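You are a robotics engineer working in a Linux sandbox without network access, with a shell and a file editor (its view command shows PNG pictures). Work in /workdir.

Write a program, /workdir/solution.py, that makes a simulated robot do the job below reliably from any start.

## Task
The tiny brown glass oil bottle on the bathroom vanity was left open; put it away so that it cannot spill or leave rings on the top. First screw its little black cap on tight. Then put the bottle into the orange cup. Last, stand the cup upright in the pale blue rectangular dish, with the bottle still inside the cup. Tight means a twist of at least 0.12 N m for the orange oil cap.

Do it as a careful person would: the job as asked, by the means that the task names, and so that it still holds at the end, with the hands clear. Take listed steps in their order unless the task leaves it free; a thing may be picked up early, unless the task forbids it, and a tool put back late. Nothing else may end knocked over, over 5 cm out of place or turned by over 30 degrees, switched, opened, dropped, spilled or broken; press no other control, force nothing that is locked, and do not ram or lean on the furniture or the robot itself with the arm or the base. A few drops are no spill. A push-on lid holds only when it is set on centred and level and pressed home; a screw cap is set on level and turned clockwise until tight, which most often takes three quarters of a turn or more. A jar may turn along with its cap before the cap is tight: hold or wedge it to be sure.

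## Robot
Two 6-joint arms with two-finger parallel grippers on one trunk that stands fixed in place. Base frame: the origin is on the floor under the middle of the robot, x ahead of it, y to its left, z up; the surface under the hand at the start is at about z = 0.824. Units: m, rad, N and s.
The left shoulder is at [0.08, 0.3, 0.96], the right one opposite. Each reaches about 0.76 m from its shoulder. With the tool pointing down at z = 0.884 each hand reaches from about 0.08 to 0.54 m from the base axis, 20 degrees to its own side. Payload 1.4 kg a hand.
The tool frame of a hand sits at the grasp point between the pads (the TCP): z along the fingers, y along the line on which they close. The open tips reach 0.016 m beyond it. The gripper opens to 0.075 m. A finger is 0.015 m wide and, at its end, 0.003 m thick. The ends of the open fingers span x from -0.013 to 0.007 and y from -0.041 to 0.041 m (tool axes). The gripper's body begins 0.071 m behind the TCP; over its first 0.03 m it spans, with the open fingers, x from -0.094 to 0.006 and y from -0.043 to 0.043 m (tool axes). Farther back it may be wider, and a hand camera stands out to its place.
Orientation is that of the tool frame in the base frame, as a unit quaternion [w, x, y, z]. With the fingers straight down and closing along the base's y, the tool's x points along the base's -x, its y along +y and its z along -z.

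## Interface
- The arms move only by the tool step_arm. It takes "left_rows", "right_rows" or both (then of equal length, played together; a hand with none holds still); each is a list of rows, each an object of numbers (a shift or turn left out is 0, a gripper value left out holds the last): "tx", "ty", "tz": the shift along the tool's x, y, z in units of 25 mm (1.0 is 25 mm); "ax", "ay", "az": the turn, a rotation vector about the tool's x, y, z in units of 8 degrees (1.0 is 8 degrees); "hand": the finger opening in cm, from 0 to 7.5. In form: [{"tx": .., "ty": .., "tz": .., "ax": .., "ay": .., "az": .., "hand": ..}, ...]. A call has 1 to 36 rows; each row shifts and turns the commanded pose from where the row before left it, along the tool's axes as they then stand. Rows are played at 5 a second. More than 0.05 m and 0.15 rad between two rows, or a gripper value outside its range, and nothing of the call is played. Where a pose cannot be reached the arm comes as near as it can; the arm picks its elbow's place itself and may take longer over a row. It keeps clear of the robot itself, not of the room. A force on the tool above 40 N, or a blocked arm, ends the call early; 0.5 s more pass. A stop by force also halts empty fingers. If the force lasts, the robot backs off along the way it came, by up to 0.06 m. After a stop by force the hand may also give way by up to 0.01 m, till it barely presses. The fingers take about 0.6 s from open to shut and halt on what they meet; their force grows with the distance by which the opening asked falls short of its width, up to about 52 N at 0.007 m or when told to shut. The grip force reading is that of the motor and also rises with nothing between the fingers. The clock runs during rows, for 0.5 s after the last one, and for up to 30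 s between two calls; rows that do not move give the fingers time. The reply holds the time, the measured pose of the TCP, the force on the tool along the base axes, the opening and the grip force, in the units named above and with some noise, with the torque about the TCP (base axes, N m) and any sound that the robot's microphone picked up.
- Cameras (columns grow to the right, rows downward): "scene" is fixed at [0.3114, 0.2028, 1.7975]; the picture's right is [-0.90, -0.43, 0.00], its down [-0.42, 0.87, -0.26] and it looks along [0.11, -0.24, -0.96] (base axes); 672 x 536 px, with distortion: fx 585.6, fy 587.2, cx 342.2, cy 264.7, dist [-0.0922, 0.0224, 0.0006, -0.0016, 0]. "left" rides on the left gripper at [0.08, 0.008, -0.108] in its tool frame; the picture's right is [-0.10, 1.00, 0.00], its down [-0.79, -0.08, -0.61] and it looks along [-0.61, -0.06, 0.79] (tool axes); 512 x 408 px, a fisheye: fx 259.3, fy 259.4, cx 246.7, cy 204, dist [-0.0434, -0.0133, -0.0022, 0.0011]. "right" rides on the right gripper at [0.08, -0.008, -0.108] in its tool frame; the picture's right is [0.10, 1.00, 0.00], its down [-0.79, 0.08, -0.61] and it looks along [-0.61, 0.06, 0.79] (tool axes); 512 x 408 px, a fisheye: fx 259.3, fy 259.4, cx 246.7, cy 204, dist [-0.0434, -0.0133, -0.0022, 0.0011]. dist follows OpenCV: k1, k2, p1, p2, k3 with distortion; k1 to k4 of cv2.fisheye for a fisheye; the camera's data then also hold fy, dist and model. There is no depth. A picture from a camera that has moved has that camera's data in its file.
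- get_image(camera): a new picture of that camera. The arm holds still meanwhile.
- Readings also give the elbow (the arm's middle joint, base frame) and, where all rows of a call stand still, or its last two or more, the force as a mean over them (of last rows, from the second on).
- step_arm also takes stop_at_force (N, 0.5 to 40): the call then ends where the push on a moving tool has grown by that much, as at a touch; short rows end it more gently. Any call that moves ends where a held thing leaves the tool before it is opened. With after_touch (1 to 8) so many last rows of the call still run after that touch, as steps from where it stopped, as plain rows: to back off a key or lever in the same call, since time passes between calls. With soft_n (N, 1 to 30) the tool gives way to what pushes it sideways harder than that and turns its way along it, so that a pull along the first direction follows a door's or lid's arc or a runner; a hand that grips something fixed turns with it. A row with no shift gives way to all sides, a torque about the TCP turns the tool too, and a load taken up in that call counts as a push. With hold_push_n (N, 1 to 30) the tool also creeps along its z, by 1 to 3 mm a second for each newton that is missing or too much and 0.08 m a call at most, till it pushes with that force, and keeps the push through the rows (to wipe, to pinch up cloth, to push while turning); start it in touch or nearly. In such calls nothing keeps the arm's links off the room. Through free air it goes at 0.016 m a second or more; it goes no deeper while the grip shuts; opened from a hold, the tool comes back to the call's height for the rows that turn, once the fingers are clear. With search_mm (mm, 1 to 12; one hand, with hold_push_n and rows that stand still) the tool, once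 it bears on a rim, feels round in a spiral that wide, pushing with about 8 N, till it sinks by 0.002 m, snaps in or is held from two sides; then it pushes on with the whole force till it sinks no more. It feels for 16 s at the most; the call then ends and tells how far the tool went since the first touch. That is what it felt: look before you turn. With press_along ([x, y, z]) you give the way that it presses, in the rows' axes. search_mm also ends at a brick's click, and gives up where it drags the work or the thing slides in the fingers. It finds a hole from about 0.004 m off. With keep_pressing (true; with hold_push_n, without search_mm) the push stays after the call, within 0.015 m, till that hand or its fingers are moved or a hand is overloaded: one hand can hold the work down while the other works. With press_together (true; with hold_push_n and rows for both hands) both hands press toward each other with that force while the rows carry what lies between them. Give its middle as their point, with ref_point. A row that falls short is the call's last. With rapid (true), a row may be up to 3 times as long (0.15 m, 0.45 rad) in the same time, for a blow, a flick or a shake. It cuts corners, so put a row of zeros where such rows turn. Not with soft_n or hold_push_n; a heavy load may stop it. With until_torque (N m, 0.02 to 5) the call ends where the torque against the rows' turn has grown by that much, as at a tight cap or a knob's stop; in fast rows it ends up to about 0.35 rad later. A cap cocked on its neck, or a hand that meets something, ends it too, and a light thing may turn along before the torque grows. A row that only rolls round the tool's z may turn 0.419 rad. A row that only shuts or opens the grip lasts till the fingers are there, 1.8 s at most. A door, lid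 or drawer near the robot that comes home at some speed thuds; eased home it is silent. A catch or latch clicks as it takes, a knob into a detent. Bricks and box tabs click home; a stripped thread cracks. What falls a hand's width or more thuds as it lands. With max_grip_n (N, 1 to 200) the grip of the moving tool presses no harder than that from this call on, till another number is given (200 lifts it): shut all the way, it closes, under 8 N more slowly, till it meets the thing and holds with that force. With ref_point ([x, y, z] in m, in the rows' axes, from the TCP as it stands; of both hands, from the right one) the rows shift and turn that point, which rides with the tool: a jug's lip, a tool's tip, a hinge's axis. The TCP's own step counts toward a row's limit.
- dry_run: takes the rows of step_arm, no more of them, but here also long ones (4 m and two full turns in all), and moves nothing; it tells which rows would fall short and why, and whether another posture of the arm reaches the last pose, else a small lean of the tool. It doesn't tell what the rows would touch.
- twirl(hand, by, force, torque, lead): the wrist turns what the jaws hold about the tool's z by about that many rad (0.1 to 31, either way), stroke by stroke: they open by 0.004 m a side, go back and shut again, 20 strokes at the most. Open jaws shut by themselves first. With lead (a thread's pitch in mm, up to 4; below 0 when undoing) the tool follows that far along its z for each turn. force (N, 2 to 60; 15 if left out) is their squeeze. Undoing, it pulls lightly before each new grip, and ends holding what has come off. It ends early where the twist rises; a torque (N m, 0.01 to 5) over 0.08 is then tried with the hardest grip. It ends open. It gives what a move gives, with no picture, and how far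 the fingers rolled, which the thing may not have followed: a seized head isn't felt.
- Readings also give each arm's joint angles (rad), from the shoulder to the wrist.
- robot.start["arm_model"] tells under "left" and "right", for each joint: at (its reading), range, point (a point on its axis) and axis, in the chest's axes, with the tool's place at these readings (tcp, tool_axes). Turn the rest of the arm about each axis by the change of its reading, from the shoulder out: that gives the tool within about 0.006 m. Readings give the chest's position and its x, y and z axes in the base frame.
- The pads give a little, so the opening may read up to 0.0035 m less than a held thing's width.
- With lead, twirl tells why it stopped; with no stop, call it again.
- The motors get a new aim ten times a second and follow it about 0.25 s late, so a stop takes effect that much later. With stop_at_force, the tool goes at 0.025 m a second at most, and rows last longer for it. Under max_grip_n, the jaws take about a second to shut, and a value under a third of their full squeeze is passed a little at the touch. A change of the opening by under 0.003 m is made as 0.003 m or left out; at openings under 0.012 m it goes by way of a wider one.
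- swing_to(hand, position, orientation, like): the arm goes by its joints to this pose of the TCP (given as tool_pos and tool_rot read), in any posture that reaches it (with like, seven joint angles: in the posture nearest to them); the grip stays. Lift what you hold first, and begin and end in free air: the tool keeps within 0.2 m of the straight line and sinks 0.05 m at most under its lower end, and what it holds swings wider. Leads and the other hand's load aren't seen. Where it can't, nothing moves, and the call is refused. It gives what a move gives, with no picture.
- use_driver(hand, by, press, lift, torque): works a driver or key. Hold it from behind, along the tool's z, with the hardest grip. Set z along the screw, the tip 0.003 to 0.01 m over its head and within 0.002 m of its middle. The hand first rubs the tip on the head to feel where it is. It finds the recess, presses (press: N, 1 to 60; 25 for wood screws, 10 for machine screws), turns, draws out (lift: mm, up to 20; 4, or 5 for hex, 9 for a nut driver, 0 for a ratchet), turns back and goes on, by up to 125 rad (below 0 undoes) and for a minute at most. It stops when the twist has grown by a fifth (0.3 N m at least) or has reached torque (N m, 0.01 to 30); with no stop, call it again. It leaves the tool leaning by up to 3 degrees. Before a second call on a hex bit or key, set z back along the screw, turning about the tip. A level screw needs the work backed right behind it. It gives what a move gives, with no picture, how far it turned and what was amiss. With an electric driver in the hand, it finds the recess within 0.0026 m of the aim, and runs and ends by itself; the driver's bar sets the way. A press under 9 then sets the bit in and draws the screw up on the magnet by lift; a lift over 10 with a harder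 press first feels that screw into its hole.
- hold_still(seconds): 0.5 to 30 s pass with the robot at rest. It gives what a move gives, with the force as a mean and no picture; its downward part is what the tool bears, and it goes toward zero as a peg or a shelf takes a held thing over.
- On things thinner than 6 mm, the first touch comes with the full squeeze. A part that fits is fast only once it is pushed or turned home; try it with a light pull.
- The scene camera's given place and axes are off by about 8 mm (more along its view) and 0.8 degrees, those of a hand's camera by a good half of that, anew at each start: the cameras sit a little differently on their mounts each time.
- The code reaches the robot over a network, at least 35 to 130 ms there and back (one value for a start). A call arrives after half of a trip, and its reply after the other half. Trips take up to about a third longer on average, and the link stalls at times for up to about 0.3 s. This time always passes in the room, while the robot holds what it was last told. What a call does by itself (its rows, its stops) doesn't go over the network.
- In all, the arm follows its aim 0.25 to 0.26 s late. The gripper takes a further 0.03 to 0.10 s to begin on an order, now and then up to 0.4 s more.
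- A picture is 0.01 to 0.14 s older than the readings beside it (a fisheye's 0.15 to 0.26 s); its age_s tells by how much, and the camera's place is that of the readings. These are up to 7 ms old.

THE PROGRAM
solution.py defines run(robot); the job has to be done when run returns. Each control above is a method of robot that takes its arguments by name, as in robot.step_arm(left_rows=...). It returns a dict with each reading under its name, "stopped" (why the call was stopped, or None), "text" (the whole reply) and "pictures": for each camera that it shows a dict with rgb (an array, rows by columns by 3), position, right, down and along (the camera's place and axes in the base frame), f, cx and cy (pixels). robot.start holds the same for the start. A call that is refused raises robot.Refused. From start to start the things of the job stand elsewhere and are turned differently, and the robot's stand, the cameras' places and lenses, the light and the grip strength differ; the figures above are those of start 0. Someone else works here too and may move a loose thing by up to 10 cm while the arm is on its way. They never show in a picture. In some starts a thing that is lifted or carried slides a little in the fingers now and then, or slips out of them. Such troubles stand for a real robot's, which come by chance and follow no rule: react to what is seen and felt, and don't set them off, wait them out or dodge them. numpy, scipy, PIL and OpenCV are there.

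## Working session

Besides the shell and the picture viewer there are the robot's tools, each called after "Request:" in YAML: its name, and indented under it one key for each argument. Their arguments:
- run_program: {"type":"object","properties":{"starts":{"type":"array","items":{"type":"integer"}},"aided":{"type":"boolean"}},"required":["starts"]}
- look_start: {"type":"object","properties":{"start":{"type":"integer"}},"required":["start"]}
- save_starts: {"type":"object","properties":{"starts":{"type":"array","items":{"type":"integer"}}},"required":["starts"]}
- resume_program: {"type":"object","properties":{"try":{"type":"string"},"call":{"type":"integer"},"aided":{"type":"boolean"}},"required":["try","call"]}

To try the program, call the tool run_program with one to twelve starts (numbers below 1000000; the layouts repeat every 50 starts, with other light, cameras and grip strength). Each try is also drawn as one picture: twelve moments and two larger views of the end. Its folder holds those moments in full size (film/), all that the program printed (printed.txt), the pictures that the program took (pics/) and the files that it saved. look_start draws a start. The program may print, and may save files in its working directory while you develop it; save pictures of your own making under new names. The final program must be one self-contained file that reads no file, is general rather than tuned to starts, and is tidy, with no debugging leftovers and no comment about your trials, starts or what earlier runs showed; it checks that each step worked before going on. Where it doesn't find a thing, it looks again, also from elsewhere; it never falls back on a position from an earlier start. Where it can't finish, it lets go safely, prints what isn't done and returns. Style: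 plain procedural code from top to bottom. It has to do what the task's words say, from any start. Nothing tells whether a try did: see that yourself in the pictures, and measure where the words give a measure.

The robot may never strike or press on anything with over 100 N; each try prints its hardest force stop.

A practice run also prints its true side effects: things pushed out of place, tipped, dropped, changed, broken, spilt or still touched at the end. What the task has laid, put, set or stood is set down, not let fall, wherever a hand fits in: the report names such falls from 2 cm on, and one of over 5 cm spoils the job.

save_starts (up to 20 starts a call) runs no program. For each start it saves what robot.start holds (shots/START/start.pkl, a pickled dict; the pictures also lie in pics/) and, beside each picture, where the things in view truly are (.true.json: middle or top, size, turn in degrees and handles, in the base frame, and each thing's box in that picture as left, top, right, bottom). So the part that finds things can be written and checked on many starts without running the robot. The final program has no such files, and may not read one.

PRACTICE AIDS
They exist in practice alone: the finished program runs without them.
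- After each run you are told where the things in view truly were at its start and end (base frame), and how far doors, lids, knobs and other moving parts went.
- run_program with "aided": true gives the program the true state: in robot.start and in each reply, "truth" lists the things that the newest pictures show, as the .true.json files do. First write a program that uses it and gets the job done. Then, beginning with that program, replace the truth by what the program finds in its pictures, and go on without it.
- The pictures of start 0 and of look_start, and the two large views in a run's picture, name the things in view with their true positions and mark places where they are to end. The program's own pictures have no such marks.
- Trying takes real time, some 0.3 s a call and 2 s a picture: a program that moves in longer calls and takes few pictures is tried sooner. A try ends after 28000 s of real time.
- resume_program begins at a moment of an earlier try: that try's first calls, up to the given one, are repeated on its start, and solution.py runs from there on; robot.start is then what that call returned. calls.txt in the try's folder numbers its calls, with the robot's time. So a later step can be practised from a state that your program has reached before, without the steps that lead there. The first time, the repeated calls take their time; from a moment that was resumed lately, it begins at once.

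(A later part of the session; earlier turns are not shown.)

```bash
cd /workdir && cat src/c_move.py src/d_look.py
```

```text
# ---------------------------------------------------------------- moving

class Trouble(Exception):
    """A step did not go as planned."""


def take_reply(reply):
    S["now"] = reply
    for hand in HANDS:
        S["read"][hand] = read_pose(hand)
        note_posture(hand)
    return reply


def play(hand, rows, **options):
    """Plays these rows. Tells why they ended early, if they did."""
    for i in range(0, len(rows), 36):
        reply = take_reply(S["robot"].step_arm(**{hand + "_rows": rows[i:i + 36]}, **options))
        if reply["stopped"] or "out of reach" in reply["text"]:
            S["aim"][hand] = read_pose(hand)
            return reply["stopped"] or "out of reach"
    return None


def command(hand, aims, step=0.025, swing=0.12, **options):
    """Leads the commanded pose through these aims, by so much a row at the most."""
    rows, start = [], S["aim"][hand]
    for aim in aims:
        d = difference(aim, start)
        n = int(max(np.linalg.norm(d[:3]) / step, np.linalg.norm(d[3:]) / swing)) + 1
        for i in range(n):
            R = between(start, aim, i / n)[1]
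            numbers = np.r_[d[:3] @ R / 0.025, d[3:] @ R / (8 * DEG)] / n
            rows.append(dict(zip(("tx", "ty", "tz", "ax", "ay", "az"), map(float, numbers))))
        start = aim
    S["aim"][hand] = start
    return play(hand, rows, **options)


def go(hand, *poses, **options):
    """Moves the tool through these true poses."""
    stop = command(hand, [as_read(hand, pose) for pose in poses], **options)
    if stop:
        raise Trouble(f"the {hand} hand was stopped on its way ({stop})")


TREMOR = np.array([16, 28, -28, 28, 28, 14]) * 1e-3


def ease(hand, shift, twist=0 * UP):
    """Shifts and turns the command with a fading tremor, which frees the joints from their friction."""
    tool, points, axes = chain(hand, read_joints(hand))
    tremor = np.vstack([np.cross(axes, tool[0] - points).T, axes.T]) @ TREMOR
    start, aims = S["aim"][hand], []
    for i in range(1, 15):
        d = np.r_[shift, twist] * min(1, i / 5) + tremor * (1 - i / 14) * (-1) ** i
        aims.append((start[0] + d[:3], turn(d[3:]) @ start[1]))
    stop = command(hand, aims, step=0.048, swing=0.148)
    S["stance"][hand]["side"] = np.zeros(6)
    if stop:
        raise Trouble(f"the {hand} hand was stopped ({stop})")


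def settle(hand, pose, within=1.2 * MM, tries=4):
    """Eases the tool on through free air until it truly is at this pose."""
    for _ in range(tries):
        error = difference(pose, tool_pose(hand))
        if np.linalg.norm(error[:3] * [1, 1, 0.6]) < within and np.linalg.norm(error[3:]) < 1.2 * DEG:
            break
        S["stance"][hand]["side"] = np.zeros(6)
        error = difference(as_read(hand, pose), S["aim"][hand])
        ease(hand, error[:3], error[3:])
        if np.linalg.norm(read_pose(hand)[0] - S["aim"][hand][0]) > 0.009:
            raise Trouble(f"the {hand} hand is held up by something")
        S["aim"][hand] = between(S["aim"][hand], read_pose(hand), 0.7)


def set_fingers(hand, width, force=None):
    options = {} if force is None else {"max_grip_n": force}
    play(hand, [{"hand": float(np.clip(width, 0, 0.075) * 100)}, {}, {}], **options)


# ---------------------------------------------------------------- keeping clear

def spread_over(part, spacing):
    """A lattice of points through a part that has eight corners."""
    block = part.reshape(2, 2, 2, 3)
    for axis in range(3):
        low, high = block.take([0], axis), block.take([1], axis)
        steps = np.linspace(0, 1, int(np.linalg.norm(high - low, axis=-1).max() / spacing) + 2)
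        block = np.concatenate([low + (high - low) * t for t in steps], axis)
    return block


@functools.lru_cache
def hand_model(width_mm):
    """Points that fill the hand at this opening, points along its edges and its parts' faces, in tool axes."""
    parts, edges = hand_shape(width_mm * MM), []
    for part in parts:
        block = spread_over(part, 0.005)
        ends = sum((i == 0) | (i == i.max()) for i in np.indices(block.shape[:3]))
        edges.append(block[ends > 1])
    return {"fill": np.vstack([spread_over(part, 0.012).reshape(-1, 3) for part in parts]), "edges": np.vstack(edges),
            "faces": np.array([ConvexHull(part).equations for part in parts])}


def least_gap(beyond):
    """The least distance to a convex body, given how far each point lies beyond each of its faces."""
    return (np.linalg.norm(np.maximum(beyond, 0), axis=1) + np.minimum(beyond.max(1), 0)).min()


def gap_to_things(points, ignore=()):
    gaps = [least_gap(np.abs(apply(inverse(S["dish"]), points)) - DISH)] if S["dish"] and "dish" not in ignore else []
    for name in S["known"] - set(ignore):
        v = points - place_of(name)
        gaps.append(least_gap(np.c_[np.hypot(v[:, 0], v[:, 1]) - radius(name), v[:, 2] - height(name)]))
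    return min(gaps + [1.0])


def gap_between_hands(first, second):
    """The distance between two hands, each given by its pose and opening."""
    gaps = [0.05]
    for (pose, width), (other, other_width) in ((first, second), (second, first)):
        points = apply(compose(inverse(other), pose), hand_model(round(width / MM))["edges"])
        points = points[(np.abs(points - [0, 0, -0.09]) < [0.14, 0.1, 0.14]).all(1)]
        if len(points):
            faces = hand_model(round(other_width / MM))["faces"]
            gaps.append((faces[..., :3] @ points.T + faces[..., 3:]).max(1).min())
    return min(gaps)


def clearance(hand, pose, width, ignore=(), partner=None):
    """How near the hand, at this pose and opening, comes to the vanity, the things and the other hand."""
    fill, other = hand_model(round(width / MM))["fill"], HANDS[hand == "left"]
    held = [name for name in S["holder"] if S["holder"][name] == hand]
    gap = gap_to_things(apply(pose, fill), [*ignore, *held])
    if S["vanity"]:
        behind_tips = apply(compose(inverse(S["vanity"]), pose), fill[fill[:, 2] < -0.02])
        gap = min(gap, least_gap(behind_tips * [-1, -1, 1]))
    return min(gap, gap_between_hands((pose, width), partner or (tool_pose(other), opening(other))))


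def passable(hand, path, ignore):
    """Whether the hand can follow this path and keep its distance from everything."""
    width = opening(hand)
    needed = min([0.015] + [clearance(hand, pose, width, ignore) - 2 * MM for pose in (path[0], path[-1])])
    for a, b in zip(path, path[1:]):
        d = difference(b, a)
        n = int(max(np.linalg.norm(d[:3]) / 0.015, np.linalg.norm(d[3:]) / 0.12)) + 1
        for i in range(1, n):
            pose = between(a, b, i / n)
            if clearance(hand, pose, width, ignore) < needed or i % 2 == 0 and not reachable(hand, pose):
                return False
    return all(reachable(hand, pose) for pose in path[1:-1])


def parked(hand):
    side = 1 if hand == "left" else -1
    return np.array([0.29 + 0.04 * side, 0.29 * side, TOP + 0.16]), leaning(-side * 10 * DEG, 20 * DEG)


def travel(hand, goal, ignore=(), least=0.0, **options):
    """Moves the hand to goal by a free way, with its TCP at least so high over the top in between."""
    start = tool_pose(hand)
    for via in ([], [parked(hand)]):
        for level in [least] + [level for level in (0.07, 0.1, 0.13, 0.16, 0.2) if level > least]:
            over_start, over_goal = ([shifted(pose, UP * (TOP + level - pose[0][2]))] if pose[0][2] < TOP + level else []
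                                     for pose in (start, goal))
            path = [start, *over_start, *via, *over_goal, goal]
            if passable(hand, path, ignore):
                return go(hand, *path[1:], **options)
    raise Trouble(f"the {hand} hand has no free way")


# ---------------------------------------------------------------- looking

def look(camera):
    """Corrects the belief by a new picture and seeks what is missing.

    Gives the things that it shows in their places, and those that it shows to have been moved.
    """
    view = take_view(camera)
    if camera == "scene" and not S["vanity"]:
        find_vanity(view)
    found, moved = study(view), set()
    for name in ("cup", "bottle", "cap"):
        if name in S["loose"] and not found.get(name) and (name in found or name not in S["known"]):
            old = place_of(name) if name in S["known"] else None
            S["known"].discard(name)
            place, score = search(view, name, old) if name != "cap" or "bottle" in S["known"] else (None, 0)
            if score > 0.6 and (old is None or flat_distance(place, old) > 4 * MM):
                stand_at(name, place, 0.03)
                found[name] = refine(view, name)
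                moved.add(name)
            elif old is not None:
                S["known"].add(name)
    if camera == "scene" and find_dish(view):
        moved.add("dish")
    return {name for name in found if found[name]}, moved


def refine(view, name):
    """Fits one newly found thing to the picture."""
    x, P, fits = fit_outlines(view, [name], {name: slopes(lambda x: seen_from(view, name, x))})
    if fits[name][0] < LEAST_FIT[name]:
        S["known"].discard(name)
        return False
    S["x"], S["P"] = x, (P + P.T) / 2
    return True


def view_from(hand, target, swing, tilt, distance):
    """Looks at a point with a hand's camera, from so far round from the line to the shoulder."""
    axes = leaning(bearing(target - shoulder(hand)) + swing * DEG, tilt * DEG)
    sight = axes @ turn([0, -0.4, 0]) @ UP
    for extra in (0, 0.03, 0.06, 0.1):
        pose = target - sight * (distance + extra) - axes @ S["mount"][hand][0], axes
        if reachable(hand, pose) and clearance(hand, pose, opening(hand)) > 0.035 and pose[0][2] > TOP + 0.08:
            travel(hand, pose)
            return look(hand)[0]
    return set()


def park(hand):
    if np.linalg.norm(tool_pose(hand)[0] - parked(hand)[0]) > 0.02:
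        travel(hand, parked(hand))


def locate(*names):
    """Makes sure that these things are found, looking from above and then along the top with the hands."""
    free = [hand for hand in HANDS if hand not in S["holder"].values()]
    for hand in free:
        park(hand)
    look("scene")
    for hand, along, swing, tilt in [("left", 0.45, 0, 25), ("left", 0.2, 0, 25), ("right", 0.12, 0, 20),
                                     ("left", 0.45, -25, 45), ("left", 0.25, 25, 45), ("right", 0.25, -20, 45)]:
        if hand in free and not S["known"].issuperset(names):
            view_from(hand, apply(S["vanity"], np.array([0.06, along, 0.02])), swing, tilt, 0.28)
            park(hand)
    for name in names:
        if name not in S["known"]:
            raise Trouble(f"the {name} is not to be seen standing on the top")


def survey():
    """Finds the things and looks at them from several sides, which also shows how far the arms are off."""
    for hand in HANDS:
        go(hand, shifted(tool_pose(hand), UP * 0.09), parked(hand))
    locate("cup", "bottle")
    for hand, views in (("left", [("cup", 0, 25, 0.25), ("bottle", -8, 20, 0.24), ("cup", -15, 50, 0.24)]),
                        ("right", [("bottle", 0, 15, 0.22), ("bottle", -20, 40, 0.24), ("bottle", 8, 45, 0.2)])):
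        for name, swing, tilt, distance in views:
            if name in S["known"]:
                view_from(hand, place_of(name) + UP * 0.03, swing, tilt, distance)
        park(hand)
    view = take_view("scene")
    find_vanity(view)
    S["dish"] = None
    find_dish(view)
```

```bash
cd /workdir && cat src/e_job.py src/f_cap.py src/dev.py exp/x4.py tools/plan0.py; cat /tmp/t.py
```

```text
# ---------------------------------------------------------------- taking and setting down
# A grip: its height on the thing, its depth beyond the TCP, the opening before it, the width it should meet,
# its force, and the heights between which the thing stands out of the fingers.

GRIPS = {
    "cap": {"thing": "cap", "height": 14 * MM, "depth": 8 * MM, "open": 0.034, "width": 0.0182, "force": 35,
            "bare": (-1, 2 * MM)},
    "waist": {"thing": "bottle", "height": 27 * MM, "depth": 5 * MM, "open": 0.054, "width": 0.027, "force": 35,
              "bare": (44 * MM, 1)},
    "body": {"thing": "bottle", "height": 19 * MM, "depth": 7 * MM, "open": 0.05, "width": 0.027, "force": 50,
             "bare": (44 * MM, 1)},
    "top": {"thing": "bottle", "height": 64 * MM, "depth": 8 * MM, "open": 0.03, "width": 0.0182, "force": 42,
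            "bare": (-1, 48 * MM)},
    "cup": {"thing": "cup", "height": 68 * MM, "depth": 2 * MM, "open": 0.075, "width": 0.064, "force": 12},
}


def grip_pose(grip, place, azimuth, tilt):
    return tool_at(place + UP * grip["height"], leaning(azimuth, tilt), grip["depth"])


def azimuth_of(pose):
    return bearing(pose[1][:, 2] - pose[1][:, 0])


def way_in(grip, azimuth):
    """Where the hand looks from before it closes in, and where it stops on the way, from the grip's pose."""
    if grip is GRIPS["cup"]:
        return [UP * 0.03 - heading(azimuth) * 0.06, UP * 0.008 - heading(azimuth) * 0.035]
    return [UP * 0.07, UP * 0.03] if grip["width"] > 0.02 else [UP * 0.05, UP * 0.018]


def room_for(hand, grip, place, azimuth, tilt, offsets=(), ignore=(), partner=None):
    """The clearance of a grip on a thing at this place, also at these offsets from it; negative if out of reach."""
    poses = [shifted(grip_pose(grip, place, azimuth, tilt), offset) for offset in [0 * UP, *offsets]]
    if not all(reachable(hand, pose) for pose in poses[::-1]):
        return -1.0
    return min(clearance(hand, pose, grip["open"], (grip["thing"], *ignore), partner) for pose in poses)


def best_azimuth(hand, grip, place, tilt, lift, taking=True, ignore=()):
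    """The best side from which to grip a thing at this place and lift it so far, as merit and azimuth."""
    radial = bearing(place - shoulder(hand))
    best = (-1.0, radial)
    for swing in sorted(np.arange(-60, 61, 10) * DEG, key=abs):
        cost = 0.008 * abs(swing)
        if 0.025 - cost > best[0]:
            offsets = (way_in(grip, radial + swing) if taking else []) + [UP * lift]
            gap = room_for(hand, grip, place, radial + swing, tilt, offsets, ignore)
            if gap > 0.008:
                best = max(best, (min(gap, 0.025) - cost, radial + swing))
    return best


def plan_carry(hands, grip, goal, lift, tilts, ignore=()):
    """The hand, tilt and first azimuth that suit both taking a thing and bringing it down at goal, or None."""
    plans = []
    for hand in hands:
        for rank, tilt in enumerate(np.array(tilts) * DEG):
            first, azimuth = best_azimuth(hand, grip, place_of(grip["thing"]), tilt, lift)
            second = first if goal is None or first == -1 else best_azimuth(hand, grip, goal, tilt, lift, False, ignore)[0]
            if second > -1:
                plans.append((min(first, second) - 0.001 * rank, hand, tilt, azimuth))
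                if min(first, second) > 0.02:
                    break
    return max(plans)[1:] if plans else None


def take_up(hand, grip):
    """The thing now rides with the hand, whose fingers have drawn it to their middle."""
    name = grip["thing"]
    S["loose"].discard(name)
    S["grip"][hand], S["taken_from"][name] = grip, (place_of(name), azimuth_of(tool_pose(hand)))
    hand_over(name, hand)
    loosen(name, [0.7 * MM, 4 * MM, 0.7 * MM, 2 * DEG, 1 * DEG, 2 * DEG])
    foot, axes = local_pose(name)
    J = slopes(lambda x: local_pose(name, x))
    lean = np.cross(axes[:, 2], [0, 1, 0]) @ J[3:]
    learn(np.array([J[1] + grip["height"] * lean, lean]),
          -np.array([foot[1] + grip["height"] * axes[1, 2], axes[1, 2]]), [0.3 * MM, 0.4 * DEG])


def allow_sliding(name, by, tipping):
    """Lets the next picture move a held thing along the pads and tip it about the grip."""
    s, foot = S["slot"][name], local_pose(name)[0]
    pivot = UP * S["grip"][S["holder"][name]]["depth"]
    ways = np.array([[by, 0, 0, 0, 0, 0], [0, 0, by, 0, 0, 0],
                     np.r_[np.cross([0, 1, 0], foot - pivot), 0, 1, 0] * tipping])
    S["P"][s, s] += ways.T @ ways


def holds(hand, grip):
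    return abs(opening(hand) - grip["width"]) < (0.008 if grip is GRIPS["cup"] else 0.003)


def grasp(hand, grip, azimuth, tilt):
    """Closes in on a thing under the eye of the hand's camera and grips it."""
    name = grip["thing"]
    far, near = way_in(grip, azimuth)
    set_fingers(hand, grip["open"])
    travel(hand, shifted(grip_pose(grip, place_of(name), azimuth, tilt), far))
    seen, moved = look(hand)
    if moved or look("scene")[1]:
        raise Trouble("something has been moved")
    if name not in seen:
        raise Trouble(f"the {name} is not where it was")
    for offset, step in ((near, 0.01), (0 * UP, 0.005)):
        pose = shifted(grip_pose(grip, place_of(name), azimuth, tilt), offset)
        go(hand, pose, step=step)
        settle(hand, pose, 2 * MM, 2)
        if look(hand)[1]:
            go(hand, shifted(pose, far - offset), step=0.008)
            raise Trouble("something has been moved")
    settle(hand, grip_pose(grip, place_of(name), azimuth, tilt), (2.5 if grip is GRIPS["cup"] else 1.3) * MM, 2)
    set_fingers(hand, 0, grip["force"])
    take_up(hand, grip)
    if not holds(hand, grip):
        raise Trouble(f"the fingers did not close on the {name}")


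def bringing(name, place, azimuth, axis=UP):
    """The pose of the hand that holds a thing which puts it on this place, along this axis."""
    foot, axes = thing_pose(name)
    pose = turned_about(tool_pose(S["holder"][name]), foot, np.cross(axes[:, 2], axis))
    swing = (azimuth - azimuth_of(pose) + np.pi) % (2 * np.pi) - np.pi
    return shifted(turned_about(pose, foot, axis * swing), place - foot)


def lower(name, place, azimuth):
    """Lowers a held thing onto this place until it stands."""
    hand = S["holder"][name]
    go(hand, bringing(name, place + UP * 0.007, azimuth), step=0.006)
    settle(hand, bringing(name, place + UP * 0.005, azimuth), 2 * MM, 2)
    ease(hand, -UP * (place_of(name)[2] - place[2] + 0.003))
    if place_of(name)[2] > place[2] + 0.006:
        raise Trouble(f"the {name} does not come down")


def release(hand, floor=TOP):
    """Opens the fingers on a thing that stands, and draws the hand back."""
    grip, pose = S["grip"].pop(hand), tool_pose(hand)
    place = place_of(grip["thing"])
    set_fingers(hand, grip["open"])
    stand_at(grip["thing"], place, 3 * MM, floor)
    S["loose"].add(grip["thing"])
    go(hand, *[shifted(pose, offset) for offset in way_in(grip, azimuth_of(pose))[::-1]], step=0.008)


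# ---------------------------------------------------------------- capping the bottle
# The right hand holds the bottle low and nearly level, with its camera hanging off the vanity's edge.
# The left hand works above it, from the side.

def turning_range(place, holder, tilt, first):
    """The longest run of azimuths, clockwise from first, at which the left hand can have the cap on the neck."""
    runs = [[]]
    for azimuth in azimuth_of(holder[0]) + np.arange(first, -136, -7.5) * DEG:
        if room_for("left", GRIPS["top"], place, azimuth, tilt, [UP * 0.035], ["cap"], holder) > 0.006:
            runs[-1].append(azimuth)
        else:
            runs.append([])
    return max(runs, key=len)[:9]


def plan_turning(place, holder, cap_tilt):
    """The azimuths for setting the cap on, and the tilt and azimuths for the strokes that tighten it, or None."""
    setting = turning_range(place, holder, cap_tilt, -90)
    if len(setting) > 1:
        for tilt in np.array([20, 25, 30, 40]) * DEG:
            stroke = turning_range(place, holder, tilt, -45)
            if len(stroke) > 4:
                return setting[:4], tilt, stroke
    return None


def plan_hold(place, cap_tilt, least_room):
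    """The azimuth and tilt at which the right hand holds a bottle at this place for capping, or None."""
    body, options = GRIPS["body"], []
    for azimuth in bearing(S["vanity"][1][:, 0]) + np.arange(25, 76, 5) * DEG:
        for tilt in (88 * DEG, 85 * DEG):
            room = room_for("right", body, place, azimuth, tilt, way_in(body, azimuth))
            if room > least_room:
                options.append((azimuth, tilt))
                break
    for azimuth, tilt in options[::-1]:
        if plan_turning(place, (grip_pose(body, place, azimuth, tilt), body["width"]), cap_tilt):
            return azimuth, tilt
    return None


# ======== DEV ONLY
import pickle as _pk, time as _time, traceback as _tb
np.set_printoptions(precision=2,suppress=True,linewidth=220)
DEV={'log':[],'truth':{},'n':0,'save':True}
TN={'orange oil cap':'cap','orange oil bottle':'bottle','orange cup':'cup','soap dish':'dish'}
class _Rec:
    def __init__(s,r): s.r=r; s.start=r.start; s.Refused=r.Refused; DEV['log']=[('start',{},r.start)]; DEV['truth']={}; DEV['n']=0; DEV['stops']=0; s.note(r.start)
    def note(s,r):
        for t in r.get('truth',[]) or []:
            if t['name'] in TN: DEV['truth'][TN[t['name']]]=t
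    def __getattr__(s,name):
        def f(**k):
            r=getattr(s.r,name)(**k); s.note(r)
            if 'truth' in r: r=dict(r,truth=[t for t in r['truth'] if t['name'] in TN])
            DEV['log'].append((name,k,r))
            if name!='dry_run':
                ex=[l for l in r.get('text','').split('\n') if not l.startswith(('time','left_','right_','chest','taken','left joints allow','right joints allow'))]
                if r.get('stopped') or ex: print('   !!',len(DEV['log'])-1,name,ex)
            return r
        return f
def overlay(view,sc=2):
    im=cv2.resize(np.asarray(view['rgb'])[...,::-1].copy(),None,fx=sc,fy=sc,interpolation=cv2.INTER_CUBIC)
    for name in (['fingers'] if view['camera'] in HANDS else [])+sorted(S['known']):
        cam=seen_from(view,name); px=project(view,cam,outline_of(view,name,cam)[0]); vis=sample(clear_pixels(view,name),px)
        for u,v in zip(px,vis):
            x,y=((u+.5)*sc-.5).round().astype(int)
            if 0<=x<im.shape[1] and 0<=y<im.shape[0]: im[y,x]=(0,255,0) if v else (255,0,255)
    return im
_fit=fit_outlines
def fit_outlines(view,names,J):
    o=_fit(view,names,J); view.setdefault('fits',{}).update(o[2]); return o
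def terr(name):
    t=DEV['truth'].get(name)
    if not t or name not in S['known']: return ''
    p,R=thing_pose(name); c=p+R[:,2]*{'cap':.008,'bottle':.0295,'cup':.0425}[name]
    return f"{name}{((c-t['centre'])*1e3).round(1)}t{np.degrees(np.arccos(R[2,2])):.0f}/{t['tilt']}"
_study=study
def study(view):
    t=_time.process_time(); o=_study(view); DEV['n']+=1
    print(f" pic{DEV['n']} {view['camera']}",' '.join(f"{k}:{v[0]:.2f}/{v[1]:.2f}"+('' if o.get(k) else '!') for k,v in view.get('fits',{}).items()),'|',' '.join(terr(n) for n in SHAPES),f'{_time.process_time()-t:.1f}s')
    if DEV['save']: cv2.imwrite(f"o{DEV['n']:03d}.jpg",overlay(view),[cv2.IMWRITE_JPEG_QUALITY,92])
    return o
_search=search
def search(view,name,near=None):
    o=_search(view,name,near); print('   search',view['camera'],name,None if o[0] is None else o[0]*1e3,round(o[1],2)); return o
def tr(tag=''):
    T=DEV['truth']; print('  T',tag,S['now']['time'],' '.join(f"{n}{[round(v*1e3) for v in T[n]['centre']]}y{T[n]['yaw']:.0f}t{T[n]['tilt']}" for n in('cap','bottle','cup') if n in T))
def st(h,tag=''):
    n=S['now']; print('  ',tag,h,'p',tool_pose(h)[0]*1e3,'lag',difference(S['aim'][h],read_pose(h))*np.r_[[1e3]*3,[57.3]*3],'F',n[h+'_wrist_force'],'T',n[h+'_ft_torque'],'w',n[h+'_width'],n[h+'_finger_force'])
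_run=run
def run(robot):
    try: _run(_Rec(robot))
    finally: _pk.dump(DEV['log'],open('log.pkl','wb'))
def rel(tag=''):
    r=compose(inverse(thing_pose('bottle')),thing_pose('cap')); T=DEV['truth']
    print('  ',tag,'rel',(r[0]*1e3).round(1),'tilt',(r[1][:2,2]/DEG).round(1),'TRUE',(np.array(T['cap']['centre'])-T['bottle']['centre'])*1e3+[0,0,21.5],T['cap']['tilt'],T['bottle']['tilt'],S['now']['left_wrist_force'])
def yaw(tag=''):
    T=DEV['truth']; n=S['now']; print('  ',tag,'az %.1f'%(bearing(tool_pose('left')[1][:,2]-tool_pose('left')[1][:,0])/DEG),'cap',T['cap']['yaw'],T['cap']['centre'],T['cap']['tilt'],'bot',T['bottle']['yaw'],T['bottle']['centre'],T['bottle']['tilt'],'F',n['left_wrist_force'],'T',n['left_ft_torque'][2],n['right_ft_torque'][2],'w',n['left_width'])
def over_neck():
    return place_of('cap')-apply(thing_pose('bottle'),UP*NECK_TOP)
def run(robot):
    begin(robot); S['loose']={'cup','bottle','cap'}
    survey(); locate('cap'); print(S['vanity'][0], apply(inverse(S['vanity']),place_of('bottle')))
    G=GRIPS['body']; az=0
    grasp('right',G,az*DEG,85*DEG); look('right'); st('right'); tr()
    C=GRIPS['cap']; h='left'
    for tilt in np.arange(25,60,5)*DEG:
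        m,a=best_azimuth(h,C,place_of('cap'),tilt,[UP*.125,UP*.05])
        if m>.005: break
    grasp(h,C,a,tilt); st(h); tr()
    go(h,shifted(tool_pose(h),UP*.025),step=.008); look(h)
    a=(az-92)*DEG
    neck=lambda up,off=0*UP:bringing('cap',apply(thing_pose('bottle'),UP*(NECK_TOP+up))+off,a,thing_pose('bottle')[1][:,2])
    travel(h,neck(.03),least=.12); look(h); look('right'); rel()
    go(h,neck(.012),step=.005); settle(h,neck(.008)); look(h); look('right'); rel()
    for off in ((2,2),(-2,2),(-2,-2),(2,-2),(0,0)):
        print('OFFSET',off); off=np.array([*off,0])*MM
        settle(h,neck(.003,off),.0008); rel('hover')
        ease(h,-UP*(over_neck()[2]+.0035)); rel('down')
        for r in (0,1.2,2.4,3.6,4.6):
            if over_neck()[2]<-.002: break
            ease(h,(off-over_neck())*[.8,.8,0],detour=[heading(t)*r*MM for t in np.linspace(0,2.2*np.pi,24)] if r else ()); rel(r)
        ease(h,-UP*.004); rel('push')
        if off.any(): ease(h,UP*.014)
    if over_neck()[2]>-.004: return
    a0=(az-45)*DEG; limit=[.15,.15,.15,.25,.35,.5,.7,1.0]
    for k in range(22):
        p0=tool_pose(h); c=thing_pose('cap') if k==0 else thing_pose('bottle'); off=S['aim'][h][0]-read_pose(h)[0]
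        stop=command(h,[shifted(as_read(h,turned_about(p0,c[0],-c[1][:,2]*d*DEG)),-UP*.003) for d in ((15,30,45,60) if k else (10,20))],swing=.05,until_torque=limit[0]); yaw(f'stroke {k} {limit[0]} {bool(stop)}')
        set_fingers(h,.03); yaw('open')
        if k==0: hand_over('cap','right')
        g=lambda a:tool_at(apply(thing_pose('bottle'),UP*.064),leaning(a,20*DEG),.008)
        if stop: limit.pop(0)
        if not limit: break
        go(h,*([g(a0-55*DEG)] if k==0 else []),between(tool_pose(h),g(a0),.5),g(a0)); settle(h,g(a0)); set_fingers(h,0,40)
        if opening(h)<.015: return
    go(h,shifted(tool_pose(h),UP*.03),step=.008); look(h); look('right'); rel()
    release('right',G); look('right'); tr()
import pickle,sys,json,time
exec(''.join(open('/workdir/src/'+f).read() for f in ('a_base.py','b_see.py','c_move.py','d_look.py','e_job.py','f_cap.py')))
np.set_printoptions(precision=1,suppress=True,linewidth=220)
TN={'orange oil cap':'cap','orange oil bottle':'bottle','orange cup':'cup','soap dish':'dish'}
class Fake:
    def __init__(s,k):
        s.start=pickle.load(open(f'/workdir/shots/{k}/start.pkl','rb')); s.truth={}
        for c in('scene','left','right'):
            for t in json.load(open(f'/workdir/shots/{k}/pics/000_{c}.true.json'))['things']:
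                if t['name'] in TN: s.truth[TN[t['name']]]=t
    def get_image(s,camera): return s.start
def setup(k):
    r=Fake(k); begin(r); S['loose']={'cup','bottle','cap'}
    v=take_view('scene'); find_vanity(v)
    for n in('cup','bottle','cap'):
        if n in r.truth: stand_at(n,r.truth[n]['centre'],.001)
    d=r.truth['dish']; S['dish']=(np.array([*d['centre'][:2],TOP]),turn(UP*d['yaw']*DEG))
    return r
def park_fake():
    for h in HANDS:
        p=parked(h); S['read'][h]=p; S['stance'][h]=posture(h,solve_joints(h,p),np.zeros(6))
def vf(p): return (apply(inverse(S['vanity']),p)[:2]*1e3).round()
exec(open('/workdir/tools/plan0.py').read())
for k in range(30):
    r=setup(k); park_fake(); t=time.time()
    if 'cap' not in S['known']: print(k,'no cap'); continue
    cp=plan_carry(['left'],GRIPS['cap'],None,.11,(30,35,40,45,50,55))
    ct=cp[1] if cp else 45*DEG
    b=place_of('bottle'); hp=plan_hold(b,ct,.009); out=''
    if hp:
        pt=plan_turning(b,(grip_pose(GRIPS['body'],b,*hp),.027),ct); out=f'hold {np.array(hp)/DEG} set {np.array(pt[0])[[0,-1]]/DEG} t {pt[1]/DEG:.0f} {np.array(pt[2])[[0,-1]]/DEG}'
    else:
        ok=[y for y in np.arange(.04,.3,.02) if gap_to_things(apply(S['vanity'],np.array([[.035,y,.01]])),['bottle'])>.03 and plan_hold(apply(S['vanity'],np.array([.035,y,0])),ct,.011)]
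        out='drag to y '+str((np.array(ok)*1e3).round())
    print(k,'cor',(S['vanity'][0][:2]*1e3).round(),'b',vf(b),'cup',vf(place_of('cup')),'cap',vf(place_of('cap')),'dish',vf(S['dish'][0]),'| pick',cp and (np.array(cp[1:])/DEG).round(),out,f'{time.time()-t:.0f}s')
```

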